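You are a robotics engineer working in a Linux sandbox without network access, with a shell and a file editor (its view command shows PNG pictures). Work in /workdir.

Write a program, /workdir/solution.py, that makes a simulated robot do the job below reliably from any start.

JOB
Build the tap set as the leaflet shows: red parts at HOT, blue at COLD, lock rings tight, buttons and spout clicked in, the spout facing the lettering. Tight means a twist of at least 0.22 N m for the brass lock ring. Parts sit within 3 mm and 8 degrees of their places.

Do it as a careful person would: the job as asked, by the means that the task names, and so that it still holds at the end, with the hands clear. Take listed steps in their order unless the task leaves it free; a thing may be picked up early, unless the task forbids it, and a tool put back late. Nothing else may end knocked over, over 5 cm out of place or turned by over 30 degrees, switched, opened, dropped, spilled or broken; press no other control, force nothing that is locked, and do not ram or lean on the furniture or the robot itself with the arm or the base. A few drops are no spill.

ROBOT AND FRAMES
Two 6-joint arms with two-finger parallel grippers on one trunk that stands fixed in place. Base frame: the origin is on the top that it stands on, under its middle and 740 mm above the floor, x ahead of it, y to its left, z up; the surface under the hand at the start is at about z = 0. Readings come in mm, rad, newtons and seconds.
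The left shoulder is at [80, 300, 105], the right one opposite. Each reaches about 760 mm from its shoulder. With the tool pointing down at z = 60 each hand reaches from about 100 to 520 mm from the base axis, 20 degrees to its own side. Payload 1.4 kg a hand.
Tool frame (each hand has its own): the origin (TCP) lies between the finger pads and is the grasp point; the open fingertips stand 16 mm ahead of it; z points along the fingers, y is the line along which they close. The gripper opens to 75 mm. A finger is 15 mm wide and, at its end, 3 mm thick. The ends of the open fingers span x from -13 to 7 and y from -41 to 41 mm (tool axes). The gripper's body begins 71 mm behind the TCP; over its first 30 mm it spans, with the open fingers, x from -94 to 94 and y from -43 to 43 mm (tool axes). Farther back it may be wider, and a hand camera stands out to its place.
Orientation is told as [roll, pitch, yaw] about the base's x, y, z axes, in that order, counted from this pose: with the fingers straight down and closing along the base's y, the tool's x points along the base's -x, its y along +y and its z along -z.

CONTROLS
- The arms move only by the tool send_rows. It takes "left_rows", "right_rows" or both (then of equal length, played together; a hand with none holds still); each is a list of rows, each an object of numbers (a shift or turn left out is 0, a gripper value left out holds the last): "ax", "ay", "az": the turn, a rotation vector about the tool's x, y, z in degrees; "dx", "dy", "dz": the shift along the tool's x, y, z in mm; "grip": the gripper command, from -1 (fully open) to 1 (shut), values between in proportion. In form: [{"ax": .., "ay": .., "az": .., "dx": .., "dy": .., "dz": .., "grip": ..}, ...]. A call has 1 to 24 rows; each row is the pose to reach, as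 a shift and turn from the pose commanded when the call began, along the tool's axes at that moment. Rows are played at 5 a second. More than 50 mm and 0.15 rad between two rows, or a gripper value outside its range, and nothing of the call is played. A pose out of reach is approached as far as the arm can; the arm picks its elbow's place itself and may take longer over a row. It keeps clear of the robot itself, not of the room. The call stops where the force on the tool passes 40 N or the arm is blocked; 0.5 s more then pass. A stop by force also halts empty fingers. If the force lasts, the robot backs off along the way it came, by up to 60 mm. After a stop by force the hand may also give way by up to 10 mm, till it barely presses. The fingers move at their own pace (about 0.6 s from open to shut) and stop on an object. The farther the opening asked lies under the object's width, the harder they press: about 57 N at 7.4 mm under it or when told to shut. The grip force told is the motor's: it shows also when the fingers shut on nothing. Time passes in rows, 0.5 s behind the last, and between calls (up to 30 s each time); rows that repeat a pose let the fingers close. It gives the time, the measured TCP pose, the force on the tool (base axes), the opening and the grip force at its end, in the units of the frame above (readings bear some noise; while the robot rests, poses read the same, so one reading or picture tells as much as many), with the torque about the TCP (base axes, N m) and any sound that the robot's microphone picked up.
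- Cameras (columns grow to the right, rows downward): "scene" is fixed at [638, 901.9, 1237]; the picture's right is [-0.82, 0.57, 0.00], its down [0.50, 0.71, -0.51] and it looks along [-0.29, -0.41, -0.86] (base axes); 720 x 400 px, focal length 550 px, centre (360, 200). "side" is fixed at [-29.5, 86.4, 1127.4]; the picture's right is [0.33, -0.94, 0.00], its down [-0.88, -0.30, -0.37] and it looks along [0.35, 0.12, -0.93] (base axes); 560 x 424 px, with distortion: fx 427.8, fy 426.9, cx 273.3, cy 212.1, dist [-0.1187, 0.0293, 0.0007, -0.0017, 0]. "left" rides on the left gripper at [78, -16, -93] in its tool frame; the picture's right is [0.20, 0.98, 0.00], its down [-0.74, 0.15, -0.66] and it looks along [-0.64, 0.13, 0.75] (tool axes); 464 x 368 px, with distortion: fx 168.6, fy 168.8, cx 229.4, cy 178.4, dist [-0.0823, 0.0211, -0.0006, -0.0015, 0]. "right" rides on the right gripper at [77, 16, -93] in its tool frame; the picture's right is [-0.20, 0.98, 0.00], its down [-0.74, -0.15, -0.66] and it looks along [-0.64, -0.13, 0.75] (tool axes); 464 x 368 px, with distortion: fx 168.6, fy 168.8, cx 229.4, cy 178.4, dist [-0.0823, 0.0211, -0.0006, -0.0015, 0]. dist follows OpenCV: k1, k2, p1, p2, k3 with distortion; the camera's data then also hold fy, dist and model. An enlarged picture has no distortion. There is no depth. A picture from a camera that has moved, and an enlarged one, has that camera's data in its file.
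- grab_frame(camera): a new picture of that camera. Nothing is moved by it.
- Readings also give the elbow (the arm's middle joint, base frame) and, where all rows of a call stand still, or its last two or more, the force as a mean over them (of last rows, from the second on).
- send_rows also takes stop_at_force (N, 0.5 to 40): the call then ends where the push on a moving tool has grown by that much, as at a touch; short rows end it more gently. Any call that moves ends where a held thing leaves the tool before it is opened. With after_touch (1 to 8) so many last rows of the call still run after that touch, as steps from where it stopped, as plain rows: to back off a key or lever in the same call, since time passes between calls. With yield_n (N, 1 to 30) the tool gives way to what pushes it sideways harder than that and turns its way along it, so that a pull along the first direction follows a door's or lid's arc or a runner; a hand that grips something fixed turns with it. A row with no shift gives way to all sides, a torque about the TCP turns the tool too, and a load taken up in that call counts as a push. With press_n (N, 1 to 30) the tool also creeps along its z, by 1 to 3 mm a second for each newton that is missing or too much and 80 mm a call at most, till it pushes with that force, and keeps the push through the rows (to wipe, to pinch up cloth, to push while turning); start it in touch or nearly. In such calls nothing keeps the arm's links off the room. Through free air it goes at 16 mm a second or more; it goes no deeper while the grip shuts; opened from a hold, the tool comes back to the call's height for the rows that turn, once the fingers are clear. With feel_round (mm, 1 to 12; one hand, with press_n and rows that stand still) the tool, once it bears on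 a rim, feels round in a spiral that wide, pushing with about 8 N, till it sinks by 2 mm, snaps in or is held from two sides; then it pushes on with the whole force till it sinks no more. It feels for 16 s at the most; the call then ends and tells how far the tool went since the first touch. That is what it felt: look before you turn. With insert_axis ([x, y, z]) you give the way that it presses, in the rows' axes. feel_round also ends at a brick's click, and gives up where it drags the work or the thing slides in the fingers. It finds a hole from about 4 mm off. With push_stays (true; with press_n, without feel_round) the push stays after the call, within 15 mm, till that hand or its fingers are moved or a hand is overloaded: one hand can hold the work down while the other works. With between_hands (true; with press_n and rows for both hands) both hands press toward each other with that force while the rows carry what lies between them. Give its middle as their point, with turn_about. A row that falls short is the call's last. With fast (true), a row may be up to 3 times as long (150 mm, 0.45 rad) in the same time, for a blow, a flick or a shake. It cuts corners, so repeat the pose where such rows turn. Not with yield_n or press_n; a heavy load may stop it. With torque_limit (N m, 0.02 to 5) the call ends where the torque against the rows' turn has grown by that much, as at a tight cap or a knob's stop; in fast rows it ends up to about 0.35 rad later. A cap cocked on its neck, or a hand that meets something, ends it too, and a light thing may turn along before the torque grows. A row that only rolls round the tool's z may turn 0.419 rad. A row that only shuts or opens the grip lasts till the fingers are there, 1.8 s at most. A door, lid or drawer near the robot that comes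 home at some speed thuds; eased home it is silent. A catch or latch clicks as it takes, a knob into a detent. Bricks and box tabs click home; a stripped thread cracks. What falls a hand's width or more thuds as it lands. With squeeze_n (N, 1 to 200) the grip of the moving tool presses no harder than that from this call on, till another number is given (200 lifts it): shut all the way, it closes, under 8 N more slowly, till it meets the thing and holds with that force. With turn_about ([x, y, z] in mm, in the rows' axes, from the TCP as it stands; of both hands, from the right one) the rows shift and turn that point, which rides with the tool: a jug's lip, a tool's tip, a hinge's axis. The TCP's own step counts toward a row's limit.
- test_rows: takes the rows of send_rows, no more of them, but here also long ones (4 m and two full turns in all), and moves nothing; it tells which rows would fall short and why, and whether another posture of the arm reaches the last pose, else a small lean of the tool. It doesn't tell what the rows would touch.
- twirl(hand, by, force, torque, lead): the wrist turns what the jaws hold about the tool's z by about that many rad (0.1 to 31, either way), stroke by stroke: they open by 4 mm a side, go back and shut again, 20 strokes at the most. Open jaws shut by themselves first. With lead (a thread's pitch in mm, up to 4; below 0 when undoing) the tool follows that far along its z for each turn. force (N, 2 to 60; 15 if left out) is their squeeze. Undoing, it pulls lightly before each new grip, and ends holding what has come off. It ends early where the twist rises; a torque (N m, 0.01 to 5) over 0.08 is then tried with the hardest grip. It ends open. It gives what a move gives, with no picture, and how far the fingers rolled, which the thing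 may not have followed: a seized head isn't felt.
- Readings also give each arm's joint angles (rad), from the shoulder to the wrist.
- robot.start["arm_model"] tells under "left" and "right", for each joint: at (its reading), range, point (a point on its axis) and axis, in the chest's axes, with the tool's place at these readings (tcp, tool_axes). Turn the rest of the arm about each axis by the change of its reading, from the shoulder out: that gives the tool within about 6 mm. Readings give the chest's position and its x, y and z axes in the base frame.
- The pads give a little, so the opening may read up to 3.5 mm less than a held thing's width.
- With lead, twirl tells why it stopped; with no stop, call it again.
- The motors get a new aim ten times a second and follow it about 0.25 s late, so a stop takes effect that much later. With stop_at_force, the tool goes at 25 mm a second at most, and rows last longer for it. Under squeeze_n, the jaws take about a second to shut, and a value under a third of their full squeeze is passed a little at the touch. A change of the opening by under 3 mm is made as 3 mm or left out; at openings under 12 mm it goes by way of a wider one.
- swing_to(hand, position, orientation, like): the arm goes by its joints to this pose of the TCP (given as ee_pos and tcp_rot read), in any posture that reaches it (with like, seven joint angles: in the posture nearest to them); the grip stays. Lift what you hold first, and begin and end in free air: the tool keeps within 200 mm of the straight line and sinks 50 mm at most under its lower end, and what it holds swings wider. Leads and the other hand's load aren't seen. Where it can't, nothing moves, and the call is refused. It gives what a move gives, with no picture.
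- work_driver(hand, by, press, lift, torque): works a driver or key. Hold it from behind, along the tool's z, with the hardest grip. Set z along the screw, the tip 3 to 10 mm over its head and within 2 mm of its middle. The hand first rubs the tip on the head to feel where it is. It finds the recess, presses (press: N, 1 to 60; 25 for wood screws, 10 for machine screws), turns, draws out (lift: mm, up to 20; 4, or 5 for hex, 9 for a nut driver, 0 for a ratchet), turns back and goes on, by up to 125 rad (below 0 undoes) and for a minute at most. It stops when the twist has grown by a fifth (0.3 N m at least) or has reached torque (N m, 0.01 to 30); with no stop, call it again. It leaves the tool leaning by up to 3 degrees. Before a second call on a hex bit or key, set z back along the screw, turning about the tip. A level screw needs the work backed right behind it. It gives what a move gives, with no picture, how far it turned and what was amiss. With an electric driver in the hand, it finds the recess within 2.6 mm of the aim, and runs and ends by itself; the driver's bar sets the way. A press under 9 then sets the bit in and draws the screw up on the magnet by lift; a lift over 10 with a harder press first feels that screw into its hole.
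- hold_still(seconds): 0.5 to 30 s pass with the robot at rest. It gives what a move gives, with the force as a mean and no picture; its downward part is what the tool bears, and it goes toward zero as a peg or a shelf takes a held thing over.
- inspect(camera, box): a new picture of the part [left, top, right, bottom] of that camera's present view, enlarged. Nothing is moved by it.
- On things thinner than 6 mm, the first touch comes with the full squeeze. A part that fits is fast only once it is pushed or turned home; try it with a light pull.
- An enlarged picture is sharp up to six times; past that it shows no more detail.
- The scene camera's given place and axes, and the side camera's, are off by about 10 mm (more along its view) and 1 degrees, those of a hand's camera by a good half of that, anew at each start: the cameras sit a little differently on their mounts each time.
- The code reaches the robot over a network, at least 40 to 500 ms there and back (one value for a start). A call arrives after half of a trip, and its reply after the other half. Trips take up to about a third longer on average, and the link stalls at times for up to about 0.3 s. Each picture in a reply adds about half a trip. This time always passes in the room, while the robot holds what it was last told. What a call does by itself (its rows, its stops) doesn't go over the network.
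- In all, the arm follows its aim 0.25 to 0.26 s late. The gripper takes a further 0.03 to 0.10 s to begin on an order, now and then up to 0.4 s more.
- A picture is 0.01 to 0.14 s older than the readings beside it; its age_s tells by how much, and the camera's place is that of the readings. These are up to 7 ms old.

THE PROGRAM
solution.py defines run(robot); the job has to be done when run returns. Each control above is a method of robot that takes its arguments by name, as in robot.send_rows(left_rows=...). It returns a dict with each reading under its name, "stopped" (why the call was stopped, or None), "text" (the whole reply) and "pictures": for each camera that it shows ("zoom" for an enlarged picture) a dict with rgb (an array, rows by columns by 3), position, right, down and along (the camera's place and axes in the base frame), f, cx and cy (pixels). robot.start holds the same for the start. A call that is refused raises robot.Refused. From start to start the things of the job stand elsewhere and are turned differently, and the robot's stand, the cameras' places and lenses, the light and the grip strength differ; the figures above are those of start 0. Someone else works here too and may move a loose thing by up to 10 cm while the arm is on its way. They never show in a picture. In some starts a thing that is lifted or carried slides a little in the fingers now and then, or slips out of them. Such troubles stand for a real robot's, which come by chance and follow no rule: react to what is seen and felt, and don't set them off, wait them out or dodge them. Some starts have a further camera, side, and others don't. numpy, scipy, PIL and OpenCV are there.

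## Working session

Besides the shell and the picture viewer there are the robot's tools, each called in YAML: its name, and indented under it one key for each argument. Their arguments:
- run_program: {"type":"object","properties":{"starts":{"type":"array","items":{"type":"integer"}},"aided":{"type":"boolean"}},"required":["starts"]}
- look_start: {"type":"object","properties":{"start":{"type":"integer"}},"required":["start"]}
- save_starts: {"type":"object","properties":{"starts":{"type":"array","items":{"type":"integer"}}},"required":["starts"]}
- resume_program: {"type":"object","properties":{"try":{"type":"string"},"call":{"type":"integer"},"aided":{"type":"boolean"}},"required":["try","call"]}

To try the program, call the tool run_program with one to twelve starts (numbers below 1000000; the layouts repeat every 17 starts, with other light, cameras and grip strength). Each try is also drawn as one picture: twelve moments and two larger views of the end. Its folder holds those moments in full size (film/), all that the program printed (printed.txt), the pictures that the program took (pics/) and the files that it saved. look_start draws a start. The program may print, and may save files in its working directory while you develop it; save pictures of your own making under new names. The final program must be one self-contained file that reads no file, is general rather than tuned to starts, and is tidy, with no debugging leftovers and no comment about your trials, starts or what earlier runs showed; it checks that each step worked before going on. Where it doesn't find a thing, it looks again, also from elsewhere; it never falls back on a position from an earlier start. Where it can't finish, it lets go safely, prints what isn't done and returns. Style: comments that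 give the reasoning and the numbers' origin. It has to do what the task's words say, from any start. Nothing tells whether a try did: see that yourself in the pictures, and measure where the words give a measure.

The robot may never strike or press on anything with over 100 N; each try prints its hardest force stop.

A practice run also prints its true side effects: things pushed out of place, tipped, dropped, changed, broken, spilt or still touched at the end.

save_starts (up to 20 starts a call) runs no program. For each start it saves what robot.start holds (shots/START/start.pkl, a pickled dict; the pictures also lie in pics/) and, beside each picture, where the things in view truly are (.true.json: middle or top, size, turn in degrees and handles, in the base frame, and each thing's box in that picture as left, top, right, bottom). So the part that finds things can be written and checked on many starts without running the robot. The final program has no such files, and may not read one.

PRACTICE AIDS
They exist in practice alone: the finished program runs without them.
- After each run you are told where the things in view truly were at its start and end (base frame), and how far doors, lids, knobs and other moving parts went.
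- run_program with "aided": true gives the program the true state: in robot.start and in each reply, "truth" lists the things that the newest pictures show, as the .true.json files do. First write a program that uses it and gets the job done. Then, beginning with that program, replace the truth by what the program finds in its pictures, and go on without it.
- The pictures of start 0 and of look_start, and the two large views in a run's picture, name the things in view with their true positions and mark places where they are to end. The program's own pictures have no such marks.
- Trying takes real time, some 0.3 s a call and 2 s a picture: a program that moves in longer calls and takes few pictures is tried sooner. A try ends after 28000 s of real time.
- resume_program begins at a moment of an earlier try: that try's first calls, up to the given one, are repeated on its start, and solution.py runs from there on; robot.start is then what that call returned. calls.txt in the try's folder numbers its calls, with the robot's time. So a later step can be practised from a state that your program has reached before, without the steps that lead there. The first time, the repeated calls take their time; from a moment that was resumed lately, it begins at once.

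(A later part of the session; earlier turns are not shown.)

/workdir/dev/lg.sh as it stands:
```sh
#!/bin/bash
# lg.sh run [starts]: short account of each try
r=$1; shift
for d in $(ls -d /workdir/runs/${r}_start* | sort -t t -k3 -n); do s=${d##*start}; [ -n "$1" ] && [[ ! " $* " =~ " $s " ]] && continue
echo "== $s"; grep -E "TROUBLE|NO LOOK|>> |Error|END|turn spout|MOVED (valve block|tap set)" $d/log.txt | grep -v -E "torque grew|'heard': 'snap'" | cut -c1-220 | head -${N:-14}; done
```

```bash
cd /workdir && N=40 dev/lg.sh 057 2038 2055 2015 2021
```

```text
== 2015
1331 MOVED valve block [338.  32.  13.] -> [342.  36.  14.] yaw -89.0 -89.0 tilt 1 since 1330
1333 MOVED valve block [342.  36.  14.] -> [340.  34.  14.] yaw -89.0 -89.0 tilt 1 since 1331
1335 MOVED valve block [340.  34.  14.] -> [335.  29.  13.] yaw -89.0 -89.0 tilt 0 since 1333
1605 TROUBLE the spout does not go onto its seat
1634 TROUBLE the spout is not where it was
1807 turn spout 59.23 57.65 0.00 [ 0.64 -4.48 -1.4  -1.69 -0.83 -0.01] [-0.39  0.   77.97]
END 171.694377558
== 2021
1161 TROUBLE the fingers shut to 0 mm on the collar
1242 MOVED valve block [200.  33.  13.] -> [198.  28.  38.] yaw -92.0 -90.0 tilt 2 since 1240
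1471 TROUBLE the spout does not go onto its seat
1484 MOVED valve block [ 331. -148.  151.] -> [232.  36.  13.] yaw 121.0 -117.0 tilt 0 since 1475
1500 TROUBLE the spout is not where it was
1590 turn spout -159.90 -169.41 -35.53 [ 2.22 -0.05  2.32  0.8  -4.62  0.03] [ 1.57 -0.   66.9 ]
1624 turn spout -35.84 -32.26 0.00 [ 1.4   0.87  0.37  0.06 -1.05  0.  ] [-0.39  0.   77.97]
END 198.016419613
== 2038
1472 MOVED valve block [199.  33.  13.] -> [197.  34.  39.] yaw -92.0 -94.0 tilt 1 since 1470
1472 MOVED valve block [197.  34.  39.] -> [198.  36.  39.] yaw -94.0 -96.0 tilt 3 since 1472
1724 TROUBLE the spout does not go onto its seat
1740 MOVED valve block [200.  33.  64.] -> [198.  38.  35.] yaw -102.0 -102.0 tilt 3 since 1738
1743 MOVED valve block [198.  38.  35.] -> [199.  41.  13.] yaw -102.0 -101.0 tilt 0 since 1740
1818 turn spout 29.74 29.80 0.00 [ 0.43 -1.51 -0.94 -0.14 -0.57 -0.  ] [ 0.  0. 78.]
END 255.437394202
== 2055
 259 MOVED valve block [199.  33.  13.] -> [201.  28.  13.] yaw -92.0 -89.0 tilt 0 since 256
 645 TROUBLE the lock ring is not where it was
 683 TROUBLE the fingers shut to 0 mm on the lock ring
 750 TROUBLE the lock ring is not where it was
1444 MOVED valve block [201.  28.  13.] -> [201.  26.  39.] yaw -89.0 -87.0 tilt 0 since 1442
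1444 MOVED valve block [201.  26.  39.] -> [201.  24.  38.] yaw -87.0 -85.0 tilt 1 since 1444
1690 TROUBLE the spout does not go onto its seat
1704 MOVED valve block [ 322. -125.  148.] -> [291.  43.  35.] yaw 144.0 55.0 tilt 90 since 1695
1713 MOVED valve block [291.  43.  35.] -> [295.  48.  35.] yaw -127.0 52.0 tilt 90 since 1711
1713 >> send_rows {'heard': 'thud'}
1719 TROUBLE the spout is not where it was
1945 >> send_rows {'right hand out of reach, approached as far as the arm can': "row 4 (row 4: the arm would meet the robot's body; short by 5.0 mm and 0.017 rad)"}
1946 TROUBLE the right arm cannot get there
1951 >> send_rows {'right hand out of reach, approached as far as the arm can': "row 1 (row 1: the arm would meet the robot's body; short by 11.0 mm and 0.052 rad)"}
1978 turn spout 110.49 108.54 0.00 [ 1.07  0.4  -0.91  1.79 -0.94  0.01] [ 0.  0. 78.]
END 297.468767361
```

```bash
cd /workdir && cat src/g_bench.py
```

```text
# ----------------------------------------------------------------------------------------------
# What is known of the table, and the choice of grips
# ----------------------------------------------------------------------------------------------

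POLE = (lathe([(0, 0), (50, 0), (50, 30), (38, 30), (38, 70), (0, 70)], DARK)
        + lathe([(0, 0), (24, 0), (24, 530), (0, 530)], DARK).moved(shift(z=55) @ turn('y', -18)))
FOOT = block(-38, 38, -102, 102, 0, 4, DARK) + lathe([(0, 4), (38, 4), (38, 150), (0, 150)], DARK)
HOVER, LIFT = 45.0, 35.0      # mm: where a part is looked at before the grip, and how far it is raised after it


def tightness(arm, tools, opening=40.0):
    """The cost of being near the end of the arm's range."""
    room = arm.room(tools, opening)
    return np.where(room > 0.5, np.maximum(15 - room, 0) + 30 * np.maximum(5 - room, 0), np.inf)


def seat_opening(kind):
    """How wide the fingers open to let a part go on its seat. The spout then leans over by some 7 mm."""
    return 55.0 if kind is SPOUT else opening_for(kind.grips.widths.max())


def raised(arm, tools):
    """The poses after lifting: straight up, and also back where the arm is at full stretch."""
    up = shift(z=LIFT) @ tools
    return np.where((arm.room(up) > 3)[..., None, None], up, up @ shift(z=-30))


def backed(arm, tools, distance):
    """The poses after drawing the open fingers off a part: along themselves, or more upward where the arm would
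    fold up too far. That is by 40 degrees at most, the slope of a finger's back, which else would hook the spout."""
    slants = np.multiply.outer([0, 1], np.clip(np.degrees(np.arctan2(tools[..., 2, 0], -tools[..., 2, 2])), -40, 40))
    along, upward = arm.room(tools @ turn('y', -slants) @ shift(z=-HOVER) @ turn('y', slants))
    slant = np.where((along < 12) & (upward > along + 2), slants[1], 0)
    return tools @ turn('y', -slant) @ shift(z=-np.multiply.outer(distance, np.ones_like(slant))) @ turn('y', slant)


class Bench:
    """The things on the table, and plans for handling them. Plans are compared by their costs, in which a degree
    of the hand's lean counts about 1; the other weights rank the risks against that."""

    def __init__(self, robot):
        self.link = Link(robot)
        self.arms = [Arm(self.link, name) for name in ('left', 'right')]
        self.main = self.deck = None      # the arm nearer to the deck fits all parts; the other passes it the far ones
        self.things, self.hot_side = [], 0
        self.busy = None           # the arm at work and the part that it deals with
        self.failed_grips = []     # (arm, pose of the tool)
        self.lost = []             # things that are no longer where they were, but may still be near there

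    def other(self, arm):
        return self.arms[arm is self.arms[0]]

    def choose(self, main):
        self.main = main
        for arm in self.arms:
            self.other(arm).neighbour = arm.skeleton(self.parked(arm))

    def standing(self, without=None):
        """All that stands on the table, as (shape, pose)."""
        loads = [arm.load for arm in self.arms]
        found = [(POLE, np.eye(4))] + [(FOOT, shift(*arm.base[:2])) for arm in self.arms]
        found += [(thing.shape, thing.pose) for thing in self.things if thing is not without and thing not in loads]
        return found + [(DECK, self.deck)] * (self.deck is not None)

    def parked(self, arm):
        """Where an arm waits. The main arm swings outward, so the other can get at parts close to its foot."""
        return arm.around(95, 340, 260, 30) if arm is self.main else arm.around(0, 190, 260, 30)

    def within_reach(self, points):
        """The part of the table that is searched: round the main arm, and up to the other arm's foot."""
        near = [norm(points[..., :2] - arm.base[:2], axis=-1) < 660 for arm in self.arms]
        aside = points[..., 1] * self.main.side
        return (near[0] | near[1]) & (points[..., 0] > -45) & (aside > -345) & (aside < 790)

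    def heights(self, arm, without=None):
        """What this arm has to keep clear of; that includes the other arm, parked."""
        other = self.other(arm)
        hand = self.parked(other)
        body = other.limbs(hand) + [(shape, hand) for shape in (fingers(75), BODY, CAMERA, WRIST)]
        return Heights(self.standing(without) + body + [(thing.shape, thing.pose) for thing in self.lost])

    @staticmethod
    def pose_costs(arm, tools, openings, heights, backs=(0,)):
        """A cost for each pose of the tool, about in degrees of lean, which also has to be free when the fingers
        are drawn off by the given distances. It is infinite where the pose cannot be taken and rises steeply
        before that, so that a plan still works if the part sits a little differently in the fingers."""
        costs = angle(tools[:, :3, 2], -UP) + 0.15 * np.abs(arm.joints(tools)[:, 5])      # little roll of the wrist
        openings = np.broadcast_to(openings, len(tools))
        for back, opening in itertools.product(backs, np.unique(openings)):
            left = np.flatnonzero(np.isfinite(costs) & (openings == opening))
            for part in np.array_split(left, len(left) // 1000 + 1):
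                poses = backed(arm, tools[part], back) if back else tools[part]
                sunk = arm_depths(arm, poses, heights)      # the links are rounder than their model
                costs[part] += np.where(sunk < 10, 8 * np.maximum(sunk + 3, 0), np.inf)
                costs[part] += tightness(arm, poses, opening) / (3 if back else 1)
                fine = np.isfinite(costs[part])
                points = carry(poses[fine], hand_cloud(opening))
                depths = [np.max(heights.at(points, margin) - points[..., 2], axis=-1) for margin in (0, 2, 6, 14)]
                nearness = [60, 8, 3, 1] @ np.clip(np.add(depths, [[0.8], [0.8], [2.5], [0]]), 0, 10)
                costs[part[fine]] += np.where(depths[0] < 1.5, nearness, np.inf)
        return costs

    def grip_costs(self, arm, kind, poses, numbers, heights):
        """The cost of taking a part that lies in each of these poses by the grip of that number."""
        tools = poses @ kind.grips.before[numbers]
        costs, steep = np.full(len(tools), np.inf), angle(tools[:, :3, 2], -UP) < 61
        tools, numbers = tools[steep], numbers[steep]
        far = np.maximum(norm(tools[:, :2, 3] - arm.base[:2], axis=1) - 520, 0)      # friction spoils fine moves there
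        costs[steep] = (kind.grips.costs[numbers] + 0.4 * far + tightness(arm, raised(arm, tools)) / 3
                        + self.pose_costs(arm, tools, kind.grips.openings[numbers], heights, (0, HOVER / 2, HOVER)))
        return costs

    def best_grips(self, arm, thing, extra=0.0):
        """The numbers of a thing's grips that this arm can make where the thing is now, and their costs, best
        first. They are tried in the order of their own costs (plus the extra ones) till there are enough."""
        grips, heights = thing.kind.grips, self.heights(arm, thing)
        tools, extra = thing.pose @ grips.before, np.broadcast_to(extra, len(grips.costs))
        least = grips.costs + extra + angle(tools[:, :3, 2], -UP)
        costs = np.full(len(least), np.inf)
        for part in np.array_split(np.argsort(least), len(least) // 2000 + 1):
            if np.sum(costs < least[part[0]] + 25) > 500 and norm(thing.middle[:2] - arm.base[:2]) > 160:
                break
            costs[part] = extra[part] + self.grip_costs(arm, thing.kind, thing.pose, part, heights)
        order = np.flatnonzero(np.isfinite(costs))
        costs[order] += self.penalties(arm, tools[order])
        order = order[np.argsort(costs[order])]
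        return order, costs[order]

    def penalties(self, arm, tools):
        """What these poses of the tool cost more for being like those in which a grip has failed."""
        total = np.zeros(len(tools))
        for failed in [tool for owner, tool in self.failed_grips if owner is arm and len(tools)]:
            apart = gap(failed, tools)
            total += 80 * np.exp(-(norm(apart[:, :3], axis=1) / 20) ** 2 - (norm(apart[:, 3:], axis=1) / 30) ** 2)
        return total

    def seat_costs(self, kind, y, grips, heights):
        """For each grip and each turn of the part on its seat, the cost of fitting it. The spout is turned
        home afterwards, which costs the more the farther it has to go."""
        tools = (self.deck @ shift(y=y) @ kind.turns @ grips[:, None]).reshape(-1, 4, 4)
        costs = tightness(self.main, shift(z=kind.over) @ tools) / 2
        left = np.isfinite(costs)
        homes = shift(z=kind.home) @ tools[left]
        costs[left] += self.pose_costs(self.main, homes, seat_opening(kind), heights, (0, 25))
        return costs.reshape(len(grips), -1) + (kind is SPOUT) * 0.1 * np.abs(heading(kind.turns[:, :, 0]))

    def direct_grip(self, thing, y):
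        """The cost and the number of the best grip with which the main arm can both take a part and fit it."""
        numbers, costs = self.best_grips(self.main, thing)
        heights, best = self.heights(self.main, thing), (np.inf, None)
        for first in range(0, min(len(numbers), 2400), 60):
            if costs[first] > best[0] - 10:
                break
            chosen = numbers[first:first + 60]
            fitting = self.seat_costs(thing.kind, y, thing.kind.grips.after[chosen], heights).min(axis=1)
            totals = costs[first:first + 60] + 0.7 * fitting
            if totals.min() < best[0]:
                best = totals.min(), chosen[totals.argmin()]
        return best

    def fitting_grips(self, thing, y):
        """The numbers of some good grips with which a part could be taken off the table and fitted, and the
        costs of fitting it with them."""
        grips, rests = thing.kind.grips, thing.kind.rests[:2 if thing.kind is SPOUT else 1]
        steep = np.any([angle((rest @ grips.after)[:, :3, 2], -UP) < 55 for rest in rests], axis=0)
        numbers = RANDOM.permutation(np.flatnonzero(steep & (grips.costs < 20)))[:800]
        costs = 0.7 * self.seat_costs(thing.kind, y, grips.after[numbers], self.heights(self.main, thing)).min(axis=1)
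        best = np.argsort(costs)[:min(150, np.isfinite(costs).sum())]
        return numbers[best], costs[best]

    def free_places(self, thing, heights, count=8000):
        """Random poses in which a part could rest on the table, clear of other things and of the arms' feet."""
        kind = thing.kind
        places = shift(RANDOM.uniform(130, 600, count), self.main.side * RANDOM.uniform(-250, 650, count))
        places = places @ turn('z', RANDOM.uniform(0, 360, count))
        poses = places @ np.array(kind.rests)[RANDOM.integers(len(kind.rests), size=count)]
        outline = carry(poses, cloud(kind.shape, kind.shape.radius / 3))
        spans = [norm(places[:, :2, 3] - arm.base[:2], axis=1) for arm in self.arms]
        return poses[(heights.at(outline, 24).max(axis=-1) == 0) & (np.min(spans, axis=0) > 250)]

    def prospects(self, thing, poses, numbers, costs):
        """What it would still cost to fit a part from each of these poses, going by twelve of its fitting grips.
        Where none of them can be made, at least being upright and near the main arm counts."""
        away = norm(poses[:, :2, 3] - self.main.base[:2], axis=1)
        least = 400 + 3 * angle(poses[:, :3, 2], UP) * (thing.kind is not SPOUT) + 0.5 * np.abs(away - 330)
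        heights = self.heights(self.main, thing)
        for picks in RANDOM.integers(len(numbers), size=(12, len(poses))) if len(numbers) else ():
            taking = self.grip_costs(self.main, thing.kind, poses, numbers[picks], heights)
            least = np.minimum(least, costs[picks] + taking)
        return least

    def resting_place(self, arm, thing, grips, costs, poses, prospects):
        """The best of these poses for the arm to set a part down in, with one of these grips: the cost of it
        all, the index of the grip and the pose."""
        heights, opening = self.heights(arm, thing), opening_for(thing.kind.grips.widths.max())
        places, picks = RANDOM.integers(len(poses), size=30000), RANDOM.integers(len(grips), size=30000)
        tools = poses[places] @ grips[picks]
        above = np.where(tools[:, 2, 2] < -0.45, tightness(arm, shift(z=LIFT) @ tools) / 2, np.inf)
        totals = costs[picks] + prospects[places] + above
        best = np.argsort(totals + 0.7 * angle(tools[:, :3, 2], -UP))[:3000]
        totals = totals[best] + 0.7 * self.pose_costs(arm, tools[best], opening, heights, (0, HOVER))
        return totals.min(), picks[best[totals.argmin()]], poses[places[best[totals.argmin()]]]

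    def better_place(self, thing, y):
        """The best way to fit a part by setting it down elsewhere first: the cost of it all, the arm that moves
        it, the number of its grip and the part's new pose."""
        poses = self.free_places(thing, self.heights(self.main, thing))
        prospects = self.prospects(thing, poses, *self.fitting_grips(thing, y))
        best = np.inf, None, None, None
        for arm in self.arms:
            numbers, costs = (values[:500] for values in self.best_grips(arm, thing))
            if len(numbers):
                grips = thing.kind.grips.after[numbers]
                total, k, pose = self.resting_place(arm, thing, grips, costs, poses, prospects)
                if total < best[0]:
                    best = total, arm, numbers[k], pose
        return best

    def way_up(self, thing):
        """The best way to right a part that has toppled, given as better_place gives it. The hand takes it leaning
        one way and sets it down leaning the other. The table leaves room for some 42 degrees each way, so a part
        that is upside down is first laid on its side, or is let go a little over the table."""
        kind, count, best = thing.kind, 24000, (np.inf, None, None, None)
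        places = self.free_places(thing, self.heights(self.main, thing))[:, :2, 3]
        tilt, askew = angle(thing.pose[:3, 2], UP), 3 * angle(kind.grips.after[:, :3, 2], -UP)
        opening = opening_for(kind.grips.widths.max())
        for arm in self.arms:
            numbers, costs = (values[:300] for values in self.best_grips(arm, thing, askew))
            if not len(numbers):
                continue
            picks = RANDOM.integers(len(numbers), size=count)
            tilts = np.clip(tilt - RANDOM.uniform(-5, 120, count), 0, tilt)
            grips = kind.grips.after[numbers[picks]]
            spots = shift(*places[RANDOM.integers(len(places), size=count)].T)
            spots = spots @ turn('z', RANDOM.uniform(0, 360, count))
            # The line along which the fingers close stays level, and the part turns about it.
            spins = 180 * RANDOM.integers(2, size=count) - heading(grips[:, :3, 1])
            poses = kind.grounded(spots @ turn('x', tilts) @ turn('z', spins))
            drops = np.maximum(1.5 - lowest(poses @ grips, hand_cloud(opening)), 0)
            poses, rests = shift(z=drops) @ poses, kind.falls[tilts.astype(int)]
            tools = poses @ grips
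            totals = (costs - askew[numbers])[picks] + 3 * rests + 1.5 * np.abs(tilts - rests)
            totals += np.where(drops < 35, 4 * drops, np.inf)
            totals += tightness(arm, tools) + tightness(arm, shift(z=LIFT) @ tools) / 2
            left, heights = np.argsort(totals)[:2500], self.heights(arm, thing)
            totals = totals[left] + 0.7 * self.pose_costs(arm, tools[left], opening, heights, (0, HOVER))
            # The main hand should be able to take it again from the side of its top.
            again = spots[left] @ shift(z=30) @ turn('x', np.minimum(rests[left], 42))
            heights = self.heights(self.main, thing)
            totals += np.min([self.pose_costs(self.main, again @ turn('z', spin) @ DOWN, opening, heights).clip(0, 150)
                              for spin in (90, -90)], axis=0)
            if totals.min() < best[0]:
                best = totals.min(), arm, numbers[picks[left[totals.argmin()]]], poses[left[totals.argmin()]]
        return best

    def slides(self, thing, radius, room):
        """The ways in which a part can be slid over the table to where it is less hemmed in: for each the frame
        with x along it, its length, and a cost for what still hems the part in then."""
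        directions, lengths = np.reshape(list(itertools.product(range(0, 360, 10), (15, 30, 45))), (-1, 2)).T
        frames = shift(*thing.middle[:2]) @ turn('z', directions)
        ways = (frames[:, None] @ shift(np.outer(lengths, np.linspace(0, 1, 6))))[..., :3, 3]
        from_foot = np.min([norm(ways[..., :2] - arm.base[:2], axis=-1) for arm in self.arms], axis=0)
        # A part is easily taken 40 mm from other things and 150 mm from an arm's foot.
        costs = 3 * np.maximum(40 + radius - room.high.distances(ways), 0) + 2 * np.maximum(150 - from_foot, 0)
        gaps = room.low.distances(ways) - radius
        good = (gaps.min(axis=1) >= min(gaps[0, 0], 4)) & (costs[:, -1] < costs[0, 0] - 15)
        good &= self.within_reach(ways[:, -1])
        return frames[good], lengths[good], costs[good, -1]

    def best_push(self, thing, count=12000):
        """The best way to slide a squat part out with a fingertip: the cost, the arm, the opening, the tool's pose
        behind the part, its way and the part's. It is pushed with one pad of the open hand, with the back of the
        shut fingers, or with the narrow sides of both as with a fork. The hand may tilt any way that makes room."""
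        points, best = dense(thing.shape, thing.pose), (np.inf,)
        radius, height = norm((points - thing.middle)[:, :2], axis=1).max(), points[:, 2].max()
        room = Undercut(self.heights(self.main, thing), self.standing(thing))
        frames, lengths, rest = self.slides(thing, radius, room)
        # A taller part would topple, and one on the deck would fall.
        if height > 45 or thing.kind is SPOUT or not len(frames):
            return best
        # The opening, the place on the fingers that pushes, and the hand's heading from the push's.
        wide = {min(round(2 * radius + extra), 75) for extra in (12, 35, 60)}
        modes = [(round(radius), 7.5, 0, 180)]
        modes += [(max(w, 0), 0, side * w / 2, side * 90) for w in (-4, *wide) for side in (1, -1)]
        openings, x, y, facings = np.array(modes)[RANDOM.integers(len(modes), size=count)].T
        picks = RANDOM.integers(len(frames), size=count)
        aside, ahead = RANDOM.uniform([-35, -25], [35, 35], (count, 2)).T
        overhang = np.maximum(ahead + 9 * (openings == 0), 0)      # a finger's back slopes by 9 degrees
        slack = 3 + height * np.tan(np.radians(overhang))
        tips = frames[picks] @ shift(-radius - slack) @ turn('x', aside) @ turn('y', ahead) @ turn('z', facings)
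        tools = tips @ DOWN @ shift(-x, -y, 4 - TIP)
        raises = np.zeros(count)
        for opening in np.unique(openings):
            raises[openings == opening] = 1.5 - lowest(tools[openings == opening], hand_cloud(opening))
        tools, slides = shift(z=raises) @ tools, frames[picks, :3, 0] * lengths[picks, None]
        ways = slides + frames[picks, :3, 0] * slack[:, None]
        low = np.flatnonzero(raises < 8)      # pushed any higher, a button tips over
        for arm in self.arms:
            room.high = self.heights(arm, thing)
            costs = self.pose_costs(arm, tools[low], openings[low], room, (0, 9, HOVER / 2, HOVER))
            costs = rest[picks[low]] + 0.7 * costs
            left = np.argsort(costs)[:300]
            costs, left = costs[left], low[left]
            for share, backs in ((0.5, (0,)), (1, (0, HOVER / 2, HOVER))):
                moved = shift(*share * ways[left].T) @ tools[left]
                costs += 0.3 * self.pose_costs(arm, moved, openings[left], room, backs)
            costs += self.penalties(arm, tools[left])
            if costs.min() < best[0]:
                k = left[costs.argmin()]
                best = costs.min(), arm, openings[k], tools[k], ways[k], slides[k]
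        return best
```

```bash
cd /workdir && for s in 2038 2055 2021; do echo == $s; grep -n -E "STEP|room|confirm|TROUBLE|MOVED" runs/057_start$s/log.txt | cut -c1-170 | head -70; done
```

```text
== 2038
221: 341 STEP red valve 100.00
222: 341 room [ 33.78 131.43 231.  ] 70 [116.59 207.71 299.92]
228: 368 room [117.88 209.18 301.78] 0 [117.88 209.18 301.78]
235: 399 MOVED red valve [218. 205.  38.] -> [215. 204.  38.] yaw 20.0 20.0 tilt 0 since 397
249: 480 confirm [-0.07 -0.29  0.29 -0.37 -0.1  -0.06]
250: 480 STEP blue valve -100.00
251: 480 room [301.78 209.18 117.88] 0 [301.78 209.18 117.88]
263: 521 confirm [-0.26  0.17  0.17 -0.05  0.51  1.74]
264: 521 STEP lock ring 100.00
265: 521 room [117.88 209.18 301.78] 0 [117.88 209.18 301.78]
300: 747 confirm [-0.45  0.38 -0.7   0.11  0.89  3.29]
301: 747 STEP lock ring -100.00
302: 747 room [301.78 209.18 117.88] 0 [301.78 209.18 117.88]
309: 785 MOVED brass lock ring [-19. 207.   8.] -> [-19. 209.   8.] yaw 46.0 46.0 tilt 0 since 784
343:1034 confirm [ 0.5  -0.29 -0.69 -0.21  0.05 -0.74]
344:1034 STEP bell cover 100.00
345:1034 room [117.88 209.18 301.78] 0 [117.88 209.18 301.78]
357:1090 confirm [ 0.53  0.15  0.26  0.45 -0.1  -0.92]
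358:1090 STEP bell cover -100.00
359:1090 room [301.78 209.18 117.88] 0 [301.78 209.18 117.88]
371:1145 confirm [-0.02 -0.02  0.9  -0.11 -0.07 -3.04]
372:1145 STEP cross handle 100.00
373:1145 room [117.88 209.18 301.78] 0 [117.88 209.18 301.78]
380:1165 MOVED gold cross handle [ 322. -260.   11.] -> [ 335. -235.   11.] yaw -133.0 -161.0 tilt 0 since 1160
397:1215 confirm [ 0.05 -0.06  1.02  0.6  -0.72  0.67]
398:1215 STEP cross handle -100.00
399:1215 room [301.78 209.18 117.88] 0 [301.78 209.18 117.88]
411:1264 confirm [ 0.08  0.76  1.29 -1.31  0.63  0.03]
412:1264 STEP red button 100.00
413:1264 room [117.88 209.18 301.78] 0 [117.88 209.18 301.78]
428:1308 confirm [-0.05  0.15  0.4  -0.86  0.39 -0.51]
429:1308 STEP blue button -100.00
430:1308 room [301.78 209.18 117.88] 0 [301.78 209.18 117.88]
448:1384 confirm [ 0.68 -2.37 10.88  3.43  0.59 -0.94]
451:1393 confirm [ 0.14  0.18  0.38  0.17  0.59 -2.7 ]
452:1393 STEP collar 0.00
453:1393 room [209.18 209.18 209.18] 0 [209.18 209.18 209.18]
465:1449 confirm [ 0.25 -0.25  0.04 -0.4  -0.84  0.08]
466:1449 STEP spout 0.00
472:1472 MOVED valve block [199.  33.  13.] -> [197.  34.  39.] yaw -92.0 -94.0 tilt 1 since 1470
474:1472 MOVED valve block [197.  34.  39.] -> [198.  36.  39.] yaw -94.0 -96.0 tilt 3 since 1472
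515:1724 TROUBLE the spout does not go onto its seat
517:1740 MOVED valve block [200.  33.  64.] -> [198.  38.  35.] yaw -102.0 -102.0 tilt 3 since 1738
519:1743 MOVED valve block [198.  38.  35.] -> [199.  41.  13.] yaw -102.0 -101.0 tilt 0 since 1740
520:1752 STEP spout 0.00
530:1797 MOVED silver spout [ 206. -219.  117.] -> [ 203. -221.  115.] yaw -60.0 -60.0 tilt 4 since 1796
544:1840 confirm [-1.45  0.32 -0.51 -0.06  0.94  0.37]
== 2055
104: 234 STEP red valve 100.00
105: 234 room [ 41.48 138.43 237.79] 70 [117.35 210.51 304.36]
110: 259 MOVED valve block [199.  33.  13.] -> [201.  28.  13.] yaw -92.0 -89.0 tilt 0 since 256
112: 264 room [120.14 209.54 301.87] 0 [120.14 209.54 301.87]
126: 337 MOVED red valve [284. 139.  38.] -> [282. 141.  38.] yaw 40.0 40.0 tilt 3 since 336
133: 366 confirm [-0.2   0.58  0.07  0.33  0.11  1.22]
134: 366 STEP blue valve -100.00
135: 366 room [301.87 209.54 120.14] 0 [301.87 209.54 120.14]
147: 406 confirm [-0.27  0.32  0.45 -0.16  0.33  0.24]
148: 406 STEP lock ring 100.00
149: 406 room [120.14 209.54 301.87] 0 [120.14 209.54 301.87]
155: 426 MOVED brass lock ring [162. 180.   8.] -> [165. 180.   8.] yaw 62.0 62.0 tilt 0 since 425
186: 622 confirm [ 0.16  0.39 -0.51  0.28  0.13  0.77]
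187: 622 STEP lock ring -100.00
188: 622 room [301.87 209.54 120.14] 0 [301.87 209.54 120.14]
194: 645 TROUBLE the lock ring is not where it was
206: 656 STEP lock ring -100.00
207: 656 room [301.87 209.54 120.14] 0 [301.87 209.54 120.14]
214: 683 MOVED gold spout collar [378.  91.   7.] -> [377.  85.   7.] yaw 115.0 112.0 tilt 0 since 682
215: 683 TROUBLE the fingers shut to 0 mm on the lock ring
273: 714 STEP lock ring -100.00
274: 714 room [301.87 209.54 120.14] 0 [301.87 209.54 120.14]
285: 750 TROUBLE the lock ring is not where it was
290: 772 STEP lock ring -100.00
291: 772 room [301.87 209.54 120.14] 0 [301.87 209.54 120.14]
298: 808 MOVED brass lock ring [ -9. 275.   8.] -> [ -9. 277.   8.] yaw 55.0 55.0 tilt 1 since 807
306: 865 MOVED brass lock ring [297. 130.   8.] -> [297. 132.   8.] yaw -120.0 -120.0 tilt 0 since 864
330:1039 confirm [ 0.42 -0.27 -0.85 -0.2  -0.12  1.06]
331:1039 STEP bell cover 100.00
332:1039 room [120.14 209.54 301.87] 0 [120.14 209.54 301.87]
344:1090 confirm [-0.57  0.33  0.89 -0.21 -0.22 -1.7 ]
345:1090 STEP bell cover -100.00
346:1090 room [301.87 209.54 120.14] 0 [301.87 209.54 120.14]
358:1139 confirm [-0.13  0.2   0.56 -0.04 -0.25 -0.03]
359:1139 STEP cross handle 100.00
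360:1139 room [120.14 209.54 301.87] 0 [120.14 209.54 301.87]
367:1160 MOVED gold cross handle [ 322. -260.   11.] -> [ 328. -245.   11.] yaw -133.0 -148.0 tilt 0 since 1157
384:1213 confirm [-0.22  0.65  0.8   0.03 -1.33  0.38]
385:1213 STEP cross handle -100.00
386:1213 room [301.87 209.54 120.14] 0 [301.87 209.54 120.14]
398:1259 confirm [ 0.37  0.64  1.6  -1.17  0.36  0.04]
399:1259 STEP red button 100.00
400:1259 room [120.14 209.54 301.87] 0 [120.14 209.54 301.87]
413:1296 confirm [-0.36  0.09  0.44 -0.67  0.44 -0.9 ]
414:1296 STEP blue button -100.00
415:1296 room [301.87 209.54 120.14] 0 [301.87 209.54 120.14]
421:1325 MOVED blue button [ 159. -238.    6.] -> [ 161. -238.    7.] yaw 140.0 139.0 tilt 1 since 1324
431:1359 confirm [ 0.44 -0.07  0.15  0.04  0.01  1.2 ]
432:1359 STEP collar 0.00
433:1359 room [209.54 209.54 209.54] 0 [209.54 209.54 209.54]
445:1420 confirm [-0.4   0.03  0.46 -0.07 -0.36  0.45]
446:1420 STEP spout 0.00
452:1444 MOVED valve block [201.  28.  13.] -> [201.  26.  39.] yaw -89.0 -87.0 tilt 0 since 1442
454:1444 MOVED valve block [201.  26.  39.] -> [201.  24.  38.] yaw -87.0 -85.0 tilt 1 since 1444
495:1690 TROUBLE the spout does not go onto its seat
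497:1704 MOVED valve block [ 322. -125.  148.] -> [291.  43.  35.] yaw 144.0 55.0 tilt 90 since 1695
499:1713 MOVED silver spout [308.  10. 117.] -> [ 378. -181.   30.] yaw 64.0 -64.0 tilt 110 since 1711
500:1713 MOVED valve block [291.  43.  35.] -> [295.  48.  35.] yaw -127.0 52.0 tilt 90 since 1711
502:1714 MOVED silver spout [ 378. -181.   30.] -> [ 387. -193.   14.] yaw -64.0 -64.0 tilt 93 since 1713
503:1714 STEP spout 0.00
508:1719 TROUBLE the spout is not where it was
674:1836 STEP spout 0.00
693:1944 MOVED silver spout [ 250. -234.  118.] -> [ 253. -238.  115.] yaw 19.0 19.0 tilt 4 since 1942
695:1946 TROUBLE the right arm cannot get there
699:1958 STEP spout 0.00
713:2003 confirm [0.03 2.8  1.3  0.73 0.31 0.57]
716:2009 confirm [-1.   -0.35 -0.46 -1.    1.14 -0.15]
== 2021
88: 215 STEP red valve 100.00
89: 215 room [ 41.33 138.48 237.9 ] 60 [116.09 200.42 293.44]
94: 243 MOVED silver spout [297.   9.  72.] -> [299.   8.  71.] yaw 57.0 56.0 tilt 3 since 242
96: 245 room [110.09 194.27 286.56] 10 [117.3  208.9  301.33]
120: 354 confirm [-0.69 -0.3   0.4  -0.01  0.42 -0.48]
121: 354 STEP blue valve -100.00
122: 354 room [286.56 194.27 110.09] 10 [301.33 208.9  117.3 ]
134: 397 confirm [-0.22  0.13  0.34 -0.03  0.31 -0.09]
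135: 397 STEP lock ring 100.00
136: 397 room [110.09 194.27 286.56] 10 [117.3  208.9  301.33]
164: 602 confirm [-0.02  0.35 -0.42  0.16  0.45  0.99]
165: 602 STEP lock ring -100.00
166: 602 room [286.56 194.27 110.09] 10 [301.33 208.9  117.3 ]
202: 850 confirm [-0.37  0.31 -0.77  0.22 -0.04 -4.2 ]
203: 850 STEP bell cover 100.00
204: 850 room [110.09 194.27 286.56] 10 [117.3  208.9  301.33]
216: 900 confirm [-0.25  0.96  0.62  0.2  -0.39  4.2 ]
217: 900 STEP bell cover -100.00
218: 900 room [286.56 194.27 110.09] 10 [301.33 208.9  117.3 ]
230: 947 confirm [-0.36 -0.2   0.67 -0.09 -0.31 -0.52]
231: 947 STEP cross handle 100.00
232: 947 room [110.09 194.27 286.56] 10 [117.3  208.9  301.33]
244: 998 confirm [ 0.18  0.25  0.97 -0.98  0.47  0.29]
245: 998 STEP cross handle -100.00
246: 998 room [286.56 194.27 110.09] 10 [301.33 208.9  117.3 ]
258:1048 confirm [ 0.49  0.7   1.69 -1.08  0.35  0.46]
259:1048 STEP red button 100.00
260:1048 room [110.09 194.27 286.56] 10 [117.3  208.9  301.33]
275:1088 confirm [-0.17  0.14  0.11 -0.67  0.27 -0.59]
276:1088 STEP blue button -100.00
277:1088 room [286.56 194.27 110.09] 10 [301.33 208.9  117.3 ]
291:1135 confirm [-0.1  -2.74 11.38  2.97 -1.72  1.15]
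294:1141 confirm [-0.04  0.41  0.27 -0.01  0.43  1.29]
295:1141 STEP collar 0.00
296:1141 room [194.27 194.27 194.27] 0 [194.27 194.27 194.27]
301:1152 MOVED gold spout collar [378.  91.   7.] -> [332. 148.   7.] yaw 115.0 109.0 tilt 0 since 1150
303:1161 TROUBLE the fingers shut to 0 mm on the collar
308:1176 STEP collar 0.00
309:1176 room [194.27 194.27 194.27] 0 [194.27 194.27 194.27]
315:1195 MOVED gold spout collar [332. 148.   7.] -> [332. 150.   7.] yaw 109.0 109.0 tilt 0 since 1194
322:1219 confirm [-0.35 -0.21  0.03 -0.03  0.12 -0.96]
323:1219 STEP spout 0.00
329:1242 MOVED valve block [200.  33.  13.] -> [198.  28.  38.] yaw -92.0 -90.0 tilt 2 since 1240
371:1471 TROUBLE the spout does not go onto its seat
373:1484 MOVED valve block [ 331. -148.  151.] -> [232.  36.  13.] yaw 121.0 -117.0 tilt 0 since 1475
375:1493 MOVED silver spout [300.   2.  89.] -> [288. -18.  31.] yaw 56.0 46.0 tilt 66 since 1492
376:1494 STEP spout 0.00
381:1500 TROUBLE the spout is not where it was
391:1515 STEP spout 0.00
401:1567 MOVED silver spout [ 271. -188.  120.] -> [ 277. -185.  115.] yaw 111.0 112.0 tilt 4 since 1565
407:1590 MOVED silver spout [ 277. -185.  115.] -> [ 278. -190.  115.] yaw 112.0 104.0 tilt 4 since 1588
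409:1599 MOVED silver spout [ 210. -182.  119.] -> [ 204. -178.  115.] yaw -122.0 -122.0 tilt 4 since 1598
423:1645 confirm [-1.53 -0.4  -3.42  0.33  1.61 -0.68]
```

```bash
cd /workdir && ls runs | tail -12; ls runs/060* | head -20; ls dev | tr '\n' ' '; for f in runs/060*/solution.py runs/060*/program.py; do [ -f $f ] && cat $f; done; sed -n 465,480p runs/057_start2038/log.txt; sed -n 322,336p runs/057_start2021/log.txt
```

```text
055_start2007
055_start2008
055_start2009
056_start2004
057_start2004
057_start2011
057_start2015
057_start2021
057_start2038
057_start2055
059_start2021
060_start2021
001.pkl
001_seen.jpg
002.pkl
002_block.jpg
003.pkl
003_seen.jpg
calls.txt
film
film.png
log.txt
moves.txt
pics
printed.txt
solution.py
__pycache__ aided.py build.py bundle.py cal1.pkl cal1.py cal2.py cal3.py cmp.py dead.py devlog.py dims.json dims.json.new draw.py ed.py exp.py fake.py feas.py final.py final_046.py final_055.py full.py geo.py geo2.py geo3.py header.txt kin.py ld.py lg.sh lib0.py lm.pkl lm.py lm2.py man.py mont.py parts0.py probe2.py probe3.py rnd.py s1.py s2.py s3.py s4.py s5.py selfc.py selfc2.py selfc3.py selfc4.py selfc5.py selfc6.py selfc7.py src_046 src_052 src_054 stats.py stuck.py t1.pkl t1.py t2.pkl t2.py t3.pkl t3.py t4.py t5.py t6.py t7.py t8.py t9.py tap.py tumble.py v1.py v2.py import sys; sys.path.insert(0,'/workdir/dev')
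from devlog import *
class J(Dev,Fitter): pass
def state(j):
    r=j.link.call('grab_frame',camera='scene'); T={t['name']:t for t in r['truth']}
    b,s=T.get('valve block'),T.get('silver spout')
    return (b and 'B %s t%s'%(np.round(b['centre']).astype(int),b['tilt']))+(s and ' S z%.0f y%.0f t%s'%(s['centre'][2],s['yaw'],s['tilt']) or '') if b else 'noblock'
def check(j,arm,holder):
    view=zoom_on(arm,BLOCK.shape,holder.pose,15)
    others=[(SPOUT.shape,view.hand@arm.held)]+j.near(holder.middle,holder)
    F=[best_fit(BLOCK.shape,[shift(z=z)@holder.pose],grid((16,2),(16,2),(0,1)),view,[3,3,3,1.5,1.5,5],1.5,others) for z in (0,13,26)]
    j.note('block',holder,view,finest(F))
    return ' '.join('%.2f@%.0f'%(f.quality,f.pose[2,3]) for f in F),finest(F)
@guarded
def run(robot):
    j=resumed(J,robot,'057_start2021',151); arm=j.main
    sp=[t for t in j.things if t.kind is SPOUT][0]; holder=[t for t in j.things if t.kind is BLOCK][0]
    for k,(m,by) in enumerate([('A',0),('B',0),('B',25),('A',0),('B',0),('B',-50),('B',-30),('B',-35),('B',-35),('A',0),('B',0)]):
        seen=None
        for _ in range(4):
            number,_=j.turning_grip(sp,sp.pose,0.0)
            seen=j.approach(arm,sp,SPOUT.grips.before[number],37)
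            if seen is not None: break
        j.close_on(arm,sp,seen,number); out=[m,state(j)]
        if m!='A':
            pivot=arm.pose@arm.held@shift(z=10); arm.reach(pivot@turn('y',3.5)@inv(pivot)@arm.pose); out.append(state(j))
        start=arm.pose; foot=carry(start@arm.held,[0,0,10])
        arm.glide(line(start,shift(z=35 if m=='A' and k<5 else 18)@start,7.0))
        out.append('UP '+state(j)+' dz %.0f'%(arm.pose[2,3]-start[2,3])); txt,f=check(j,arm,holder); out.append(txt)
        holder.pose=shift(*f.pose[:2,3])@turn('z',heading(f.pose[:3,0]))
        arm.glide(line(arm.pose,shift(z=1)@start,4.0))
        if by: arm.glide(swivelled(arm.pose,foot,np.linspace(0,by,8)[1:]))
        j.let_go(arm,HOVER,55); sp.pose=shift(z=5)@SPOUT.grounded(sp.pose)
        print(' | '.join(out))
1449 confirm [ 0.25 -0.25  0.04 -0.4  -0.84  0.08]
1449 STEP spout 0.00
1449 costs 25.61 inf inf
1449 grip right spout [300.33  14.32  66.84] lean 1.08 opening 37
1452 spare 139.33
1459 #244 seen spout 0.63 [ 5.49  0.26  3.85 -0.08 -3.05  0.63]
1468 in [ 0.37  0.36 -0.2  -0.16 -0.04 -0.08]
1472 MOVED valve block [199.  33.  13.] -> [197.  34.  39.] yaw -92.0 -94.0 tilt 1 since 1470
1472 #245 held spout 0.57 [-0.39 -3.78 -0.52 -2.17 -0.41  0.15] [ 0.07 -3.78 78.72]
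1472 MOVED valve block [197.  34.  39.] -> [198.  36.  39.] yaw -94.0 -96.0 tilt 3 since 1472
1487 #246 held spout 0.64 [-0.9   0.42  1.15  0.4   0.57 -0.04] [ 0.98 -3.32 77.59]
1487 #247 seat seat 0.31 [-0.36  0.28  0.08 -0.02  0.04  0.  ]
1487 #248 seat seat 0.49 [-0.6  -0.31  0.27 -0.11  0.16  0.04]
1499 low [-0.45 -0.14 19.14  0.32 -0.25  0.08] [0. 0.]
1508 low [-0.5   0.64 19.71  0.   -0.03  0.07] [1.67 1.11]
1516 low [-2.31  0.16 19.82  0.05 -0.39 -0.03] [-1.79  0.89]
1219 confirm [-0.35 -0.21  0.03 -0.03  0.12 -0.96]
1219 STEP spout 0.00
1219 costs 27.34 inf inf
1219 grip right spout [299.09   6.29  62.46] lean 4.77 opening 37
1221 spare 154.46
1227 #152 seen spout 0.59 [ 3.03 -0.31  4.08 -0.64 -0.42 -0.09]
1239 in [ 0.2   0.08 -0.68  0.06 -0.06 -0.01]
1242 MOVED valve block [200.  33.  13.] -> [198.  28.  38.] yaw -92.0 -90.0 tilt 2 since 1240
1242 #153 held spout 0.55 [-0.7  -0.23 -1.61 -0.   -0.42  0.24] [ 0.59 -0.23 80.29]
1254 #154 held spout 0.51 [ 0.07 -4.38  2.55 -2.09  0.09 -0.69] [ 0.52 -4.6  77.74]
1254 #155 seat seat 0.25 [-2.74 -3.91  6.95  0.01  0.05 -0.04]
1254 #156 seat seat 0.36 [-2.26 -0.08  0.6  -0.11  0.39 -0.02]
1266 low [ 0.42 -4.05 20.08 -0.84 -0.65  0.05] [-0. -0.]
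1273 low [-0.36  2.52 20.39  0.21 -0.46  0.05] [1.69 1.06]
1282 low [-2.09  2.88 20.91  0.33 -0.46  0.05] [-1.77  0.94]
```

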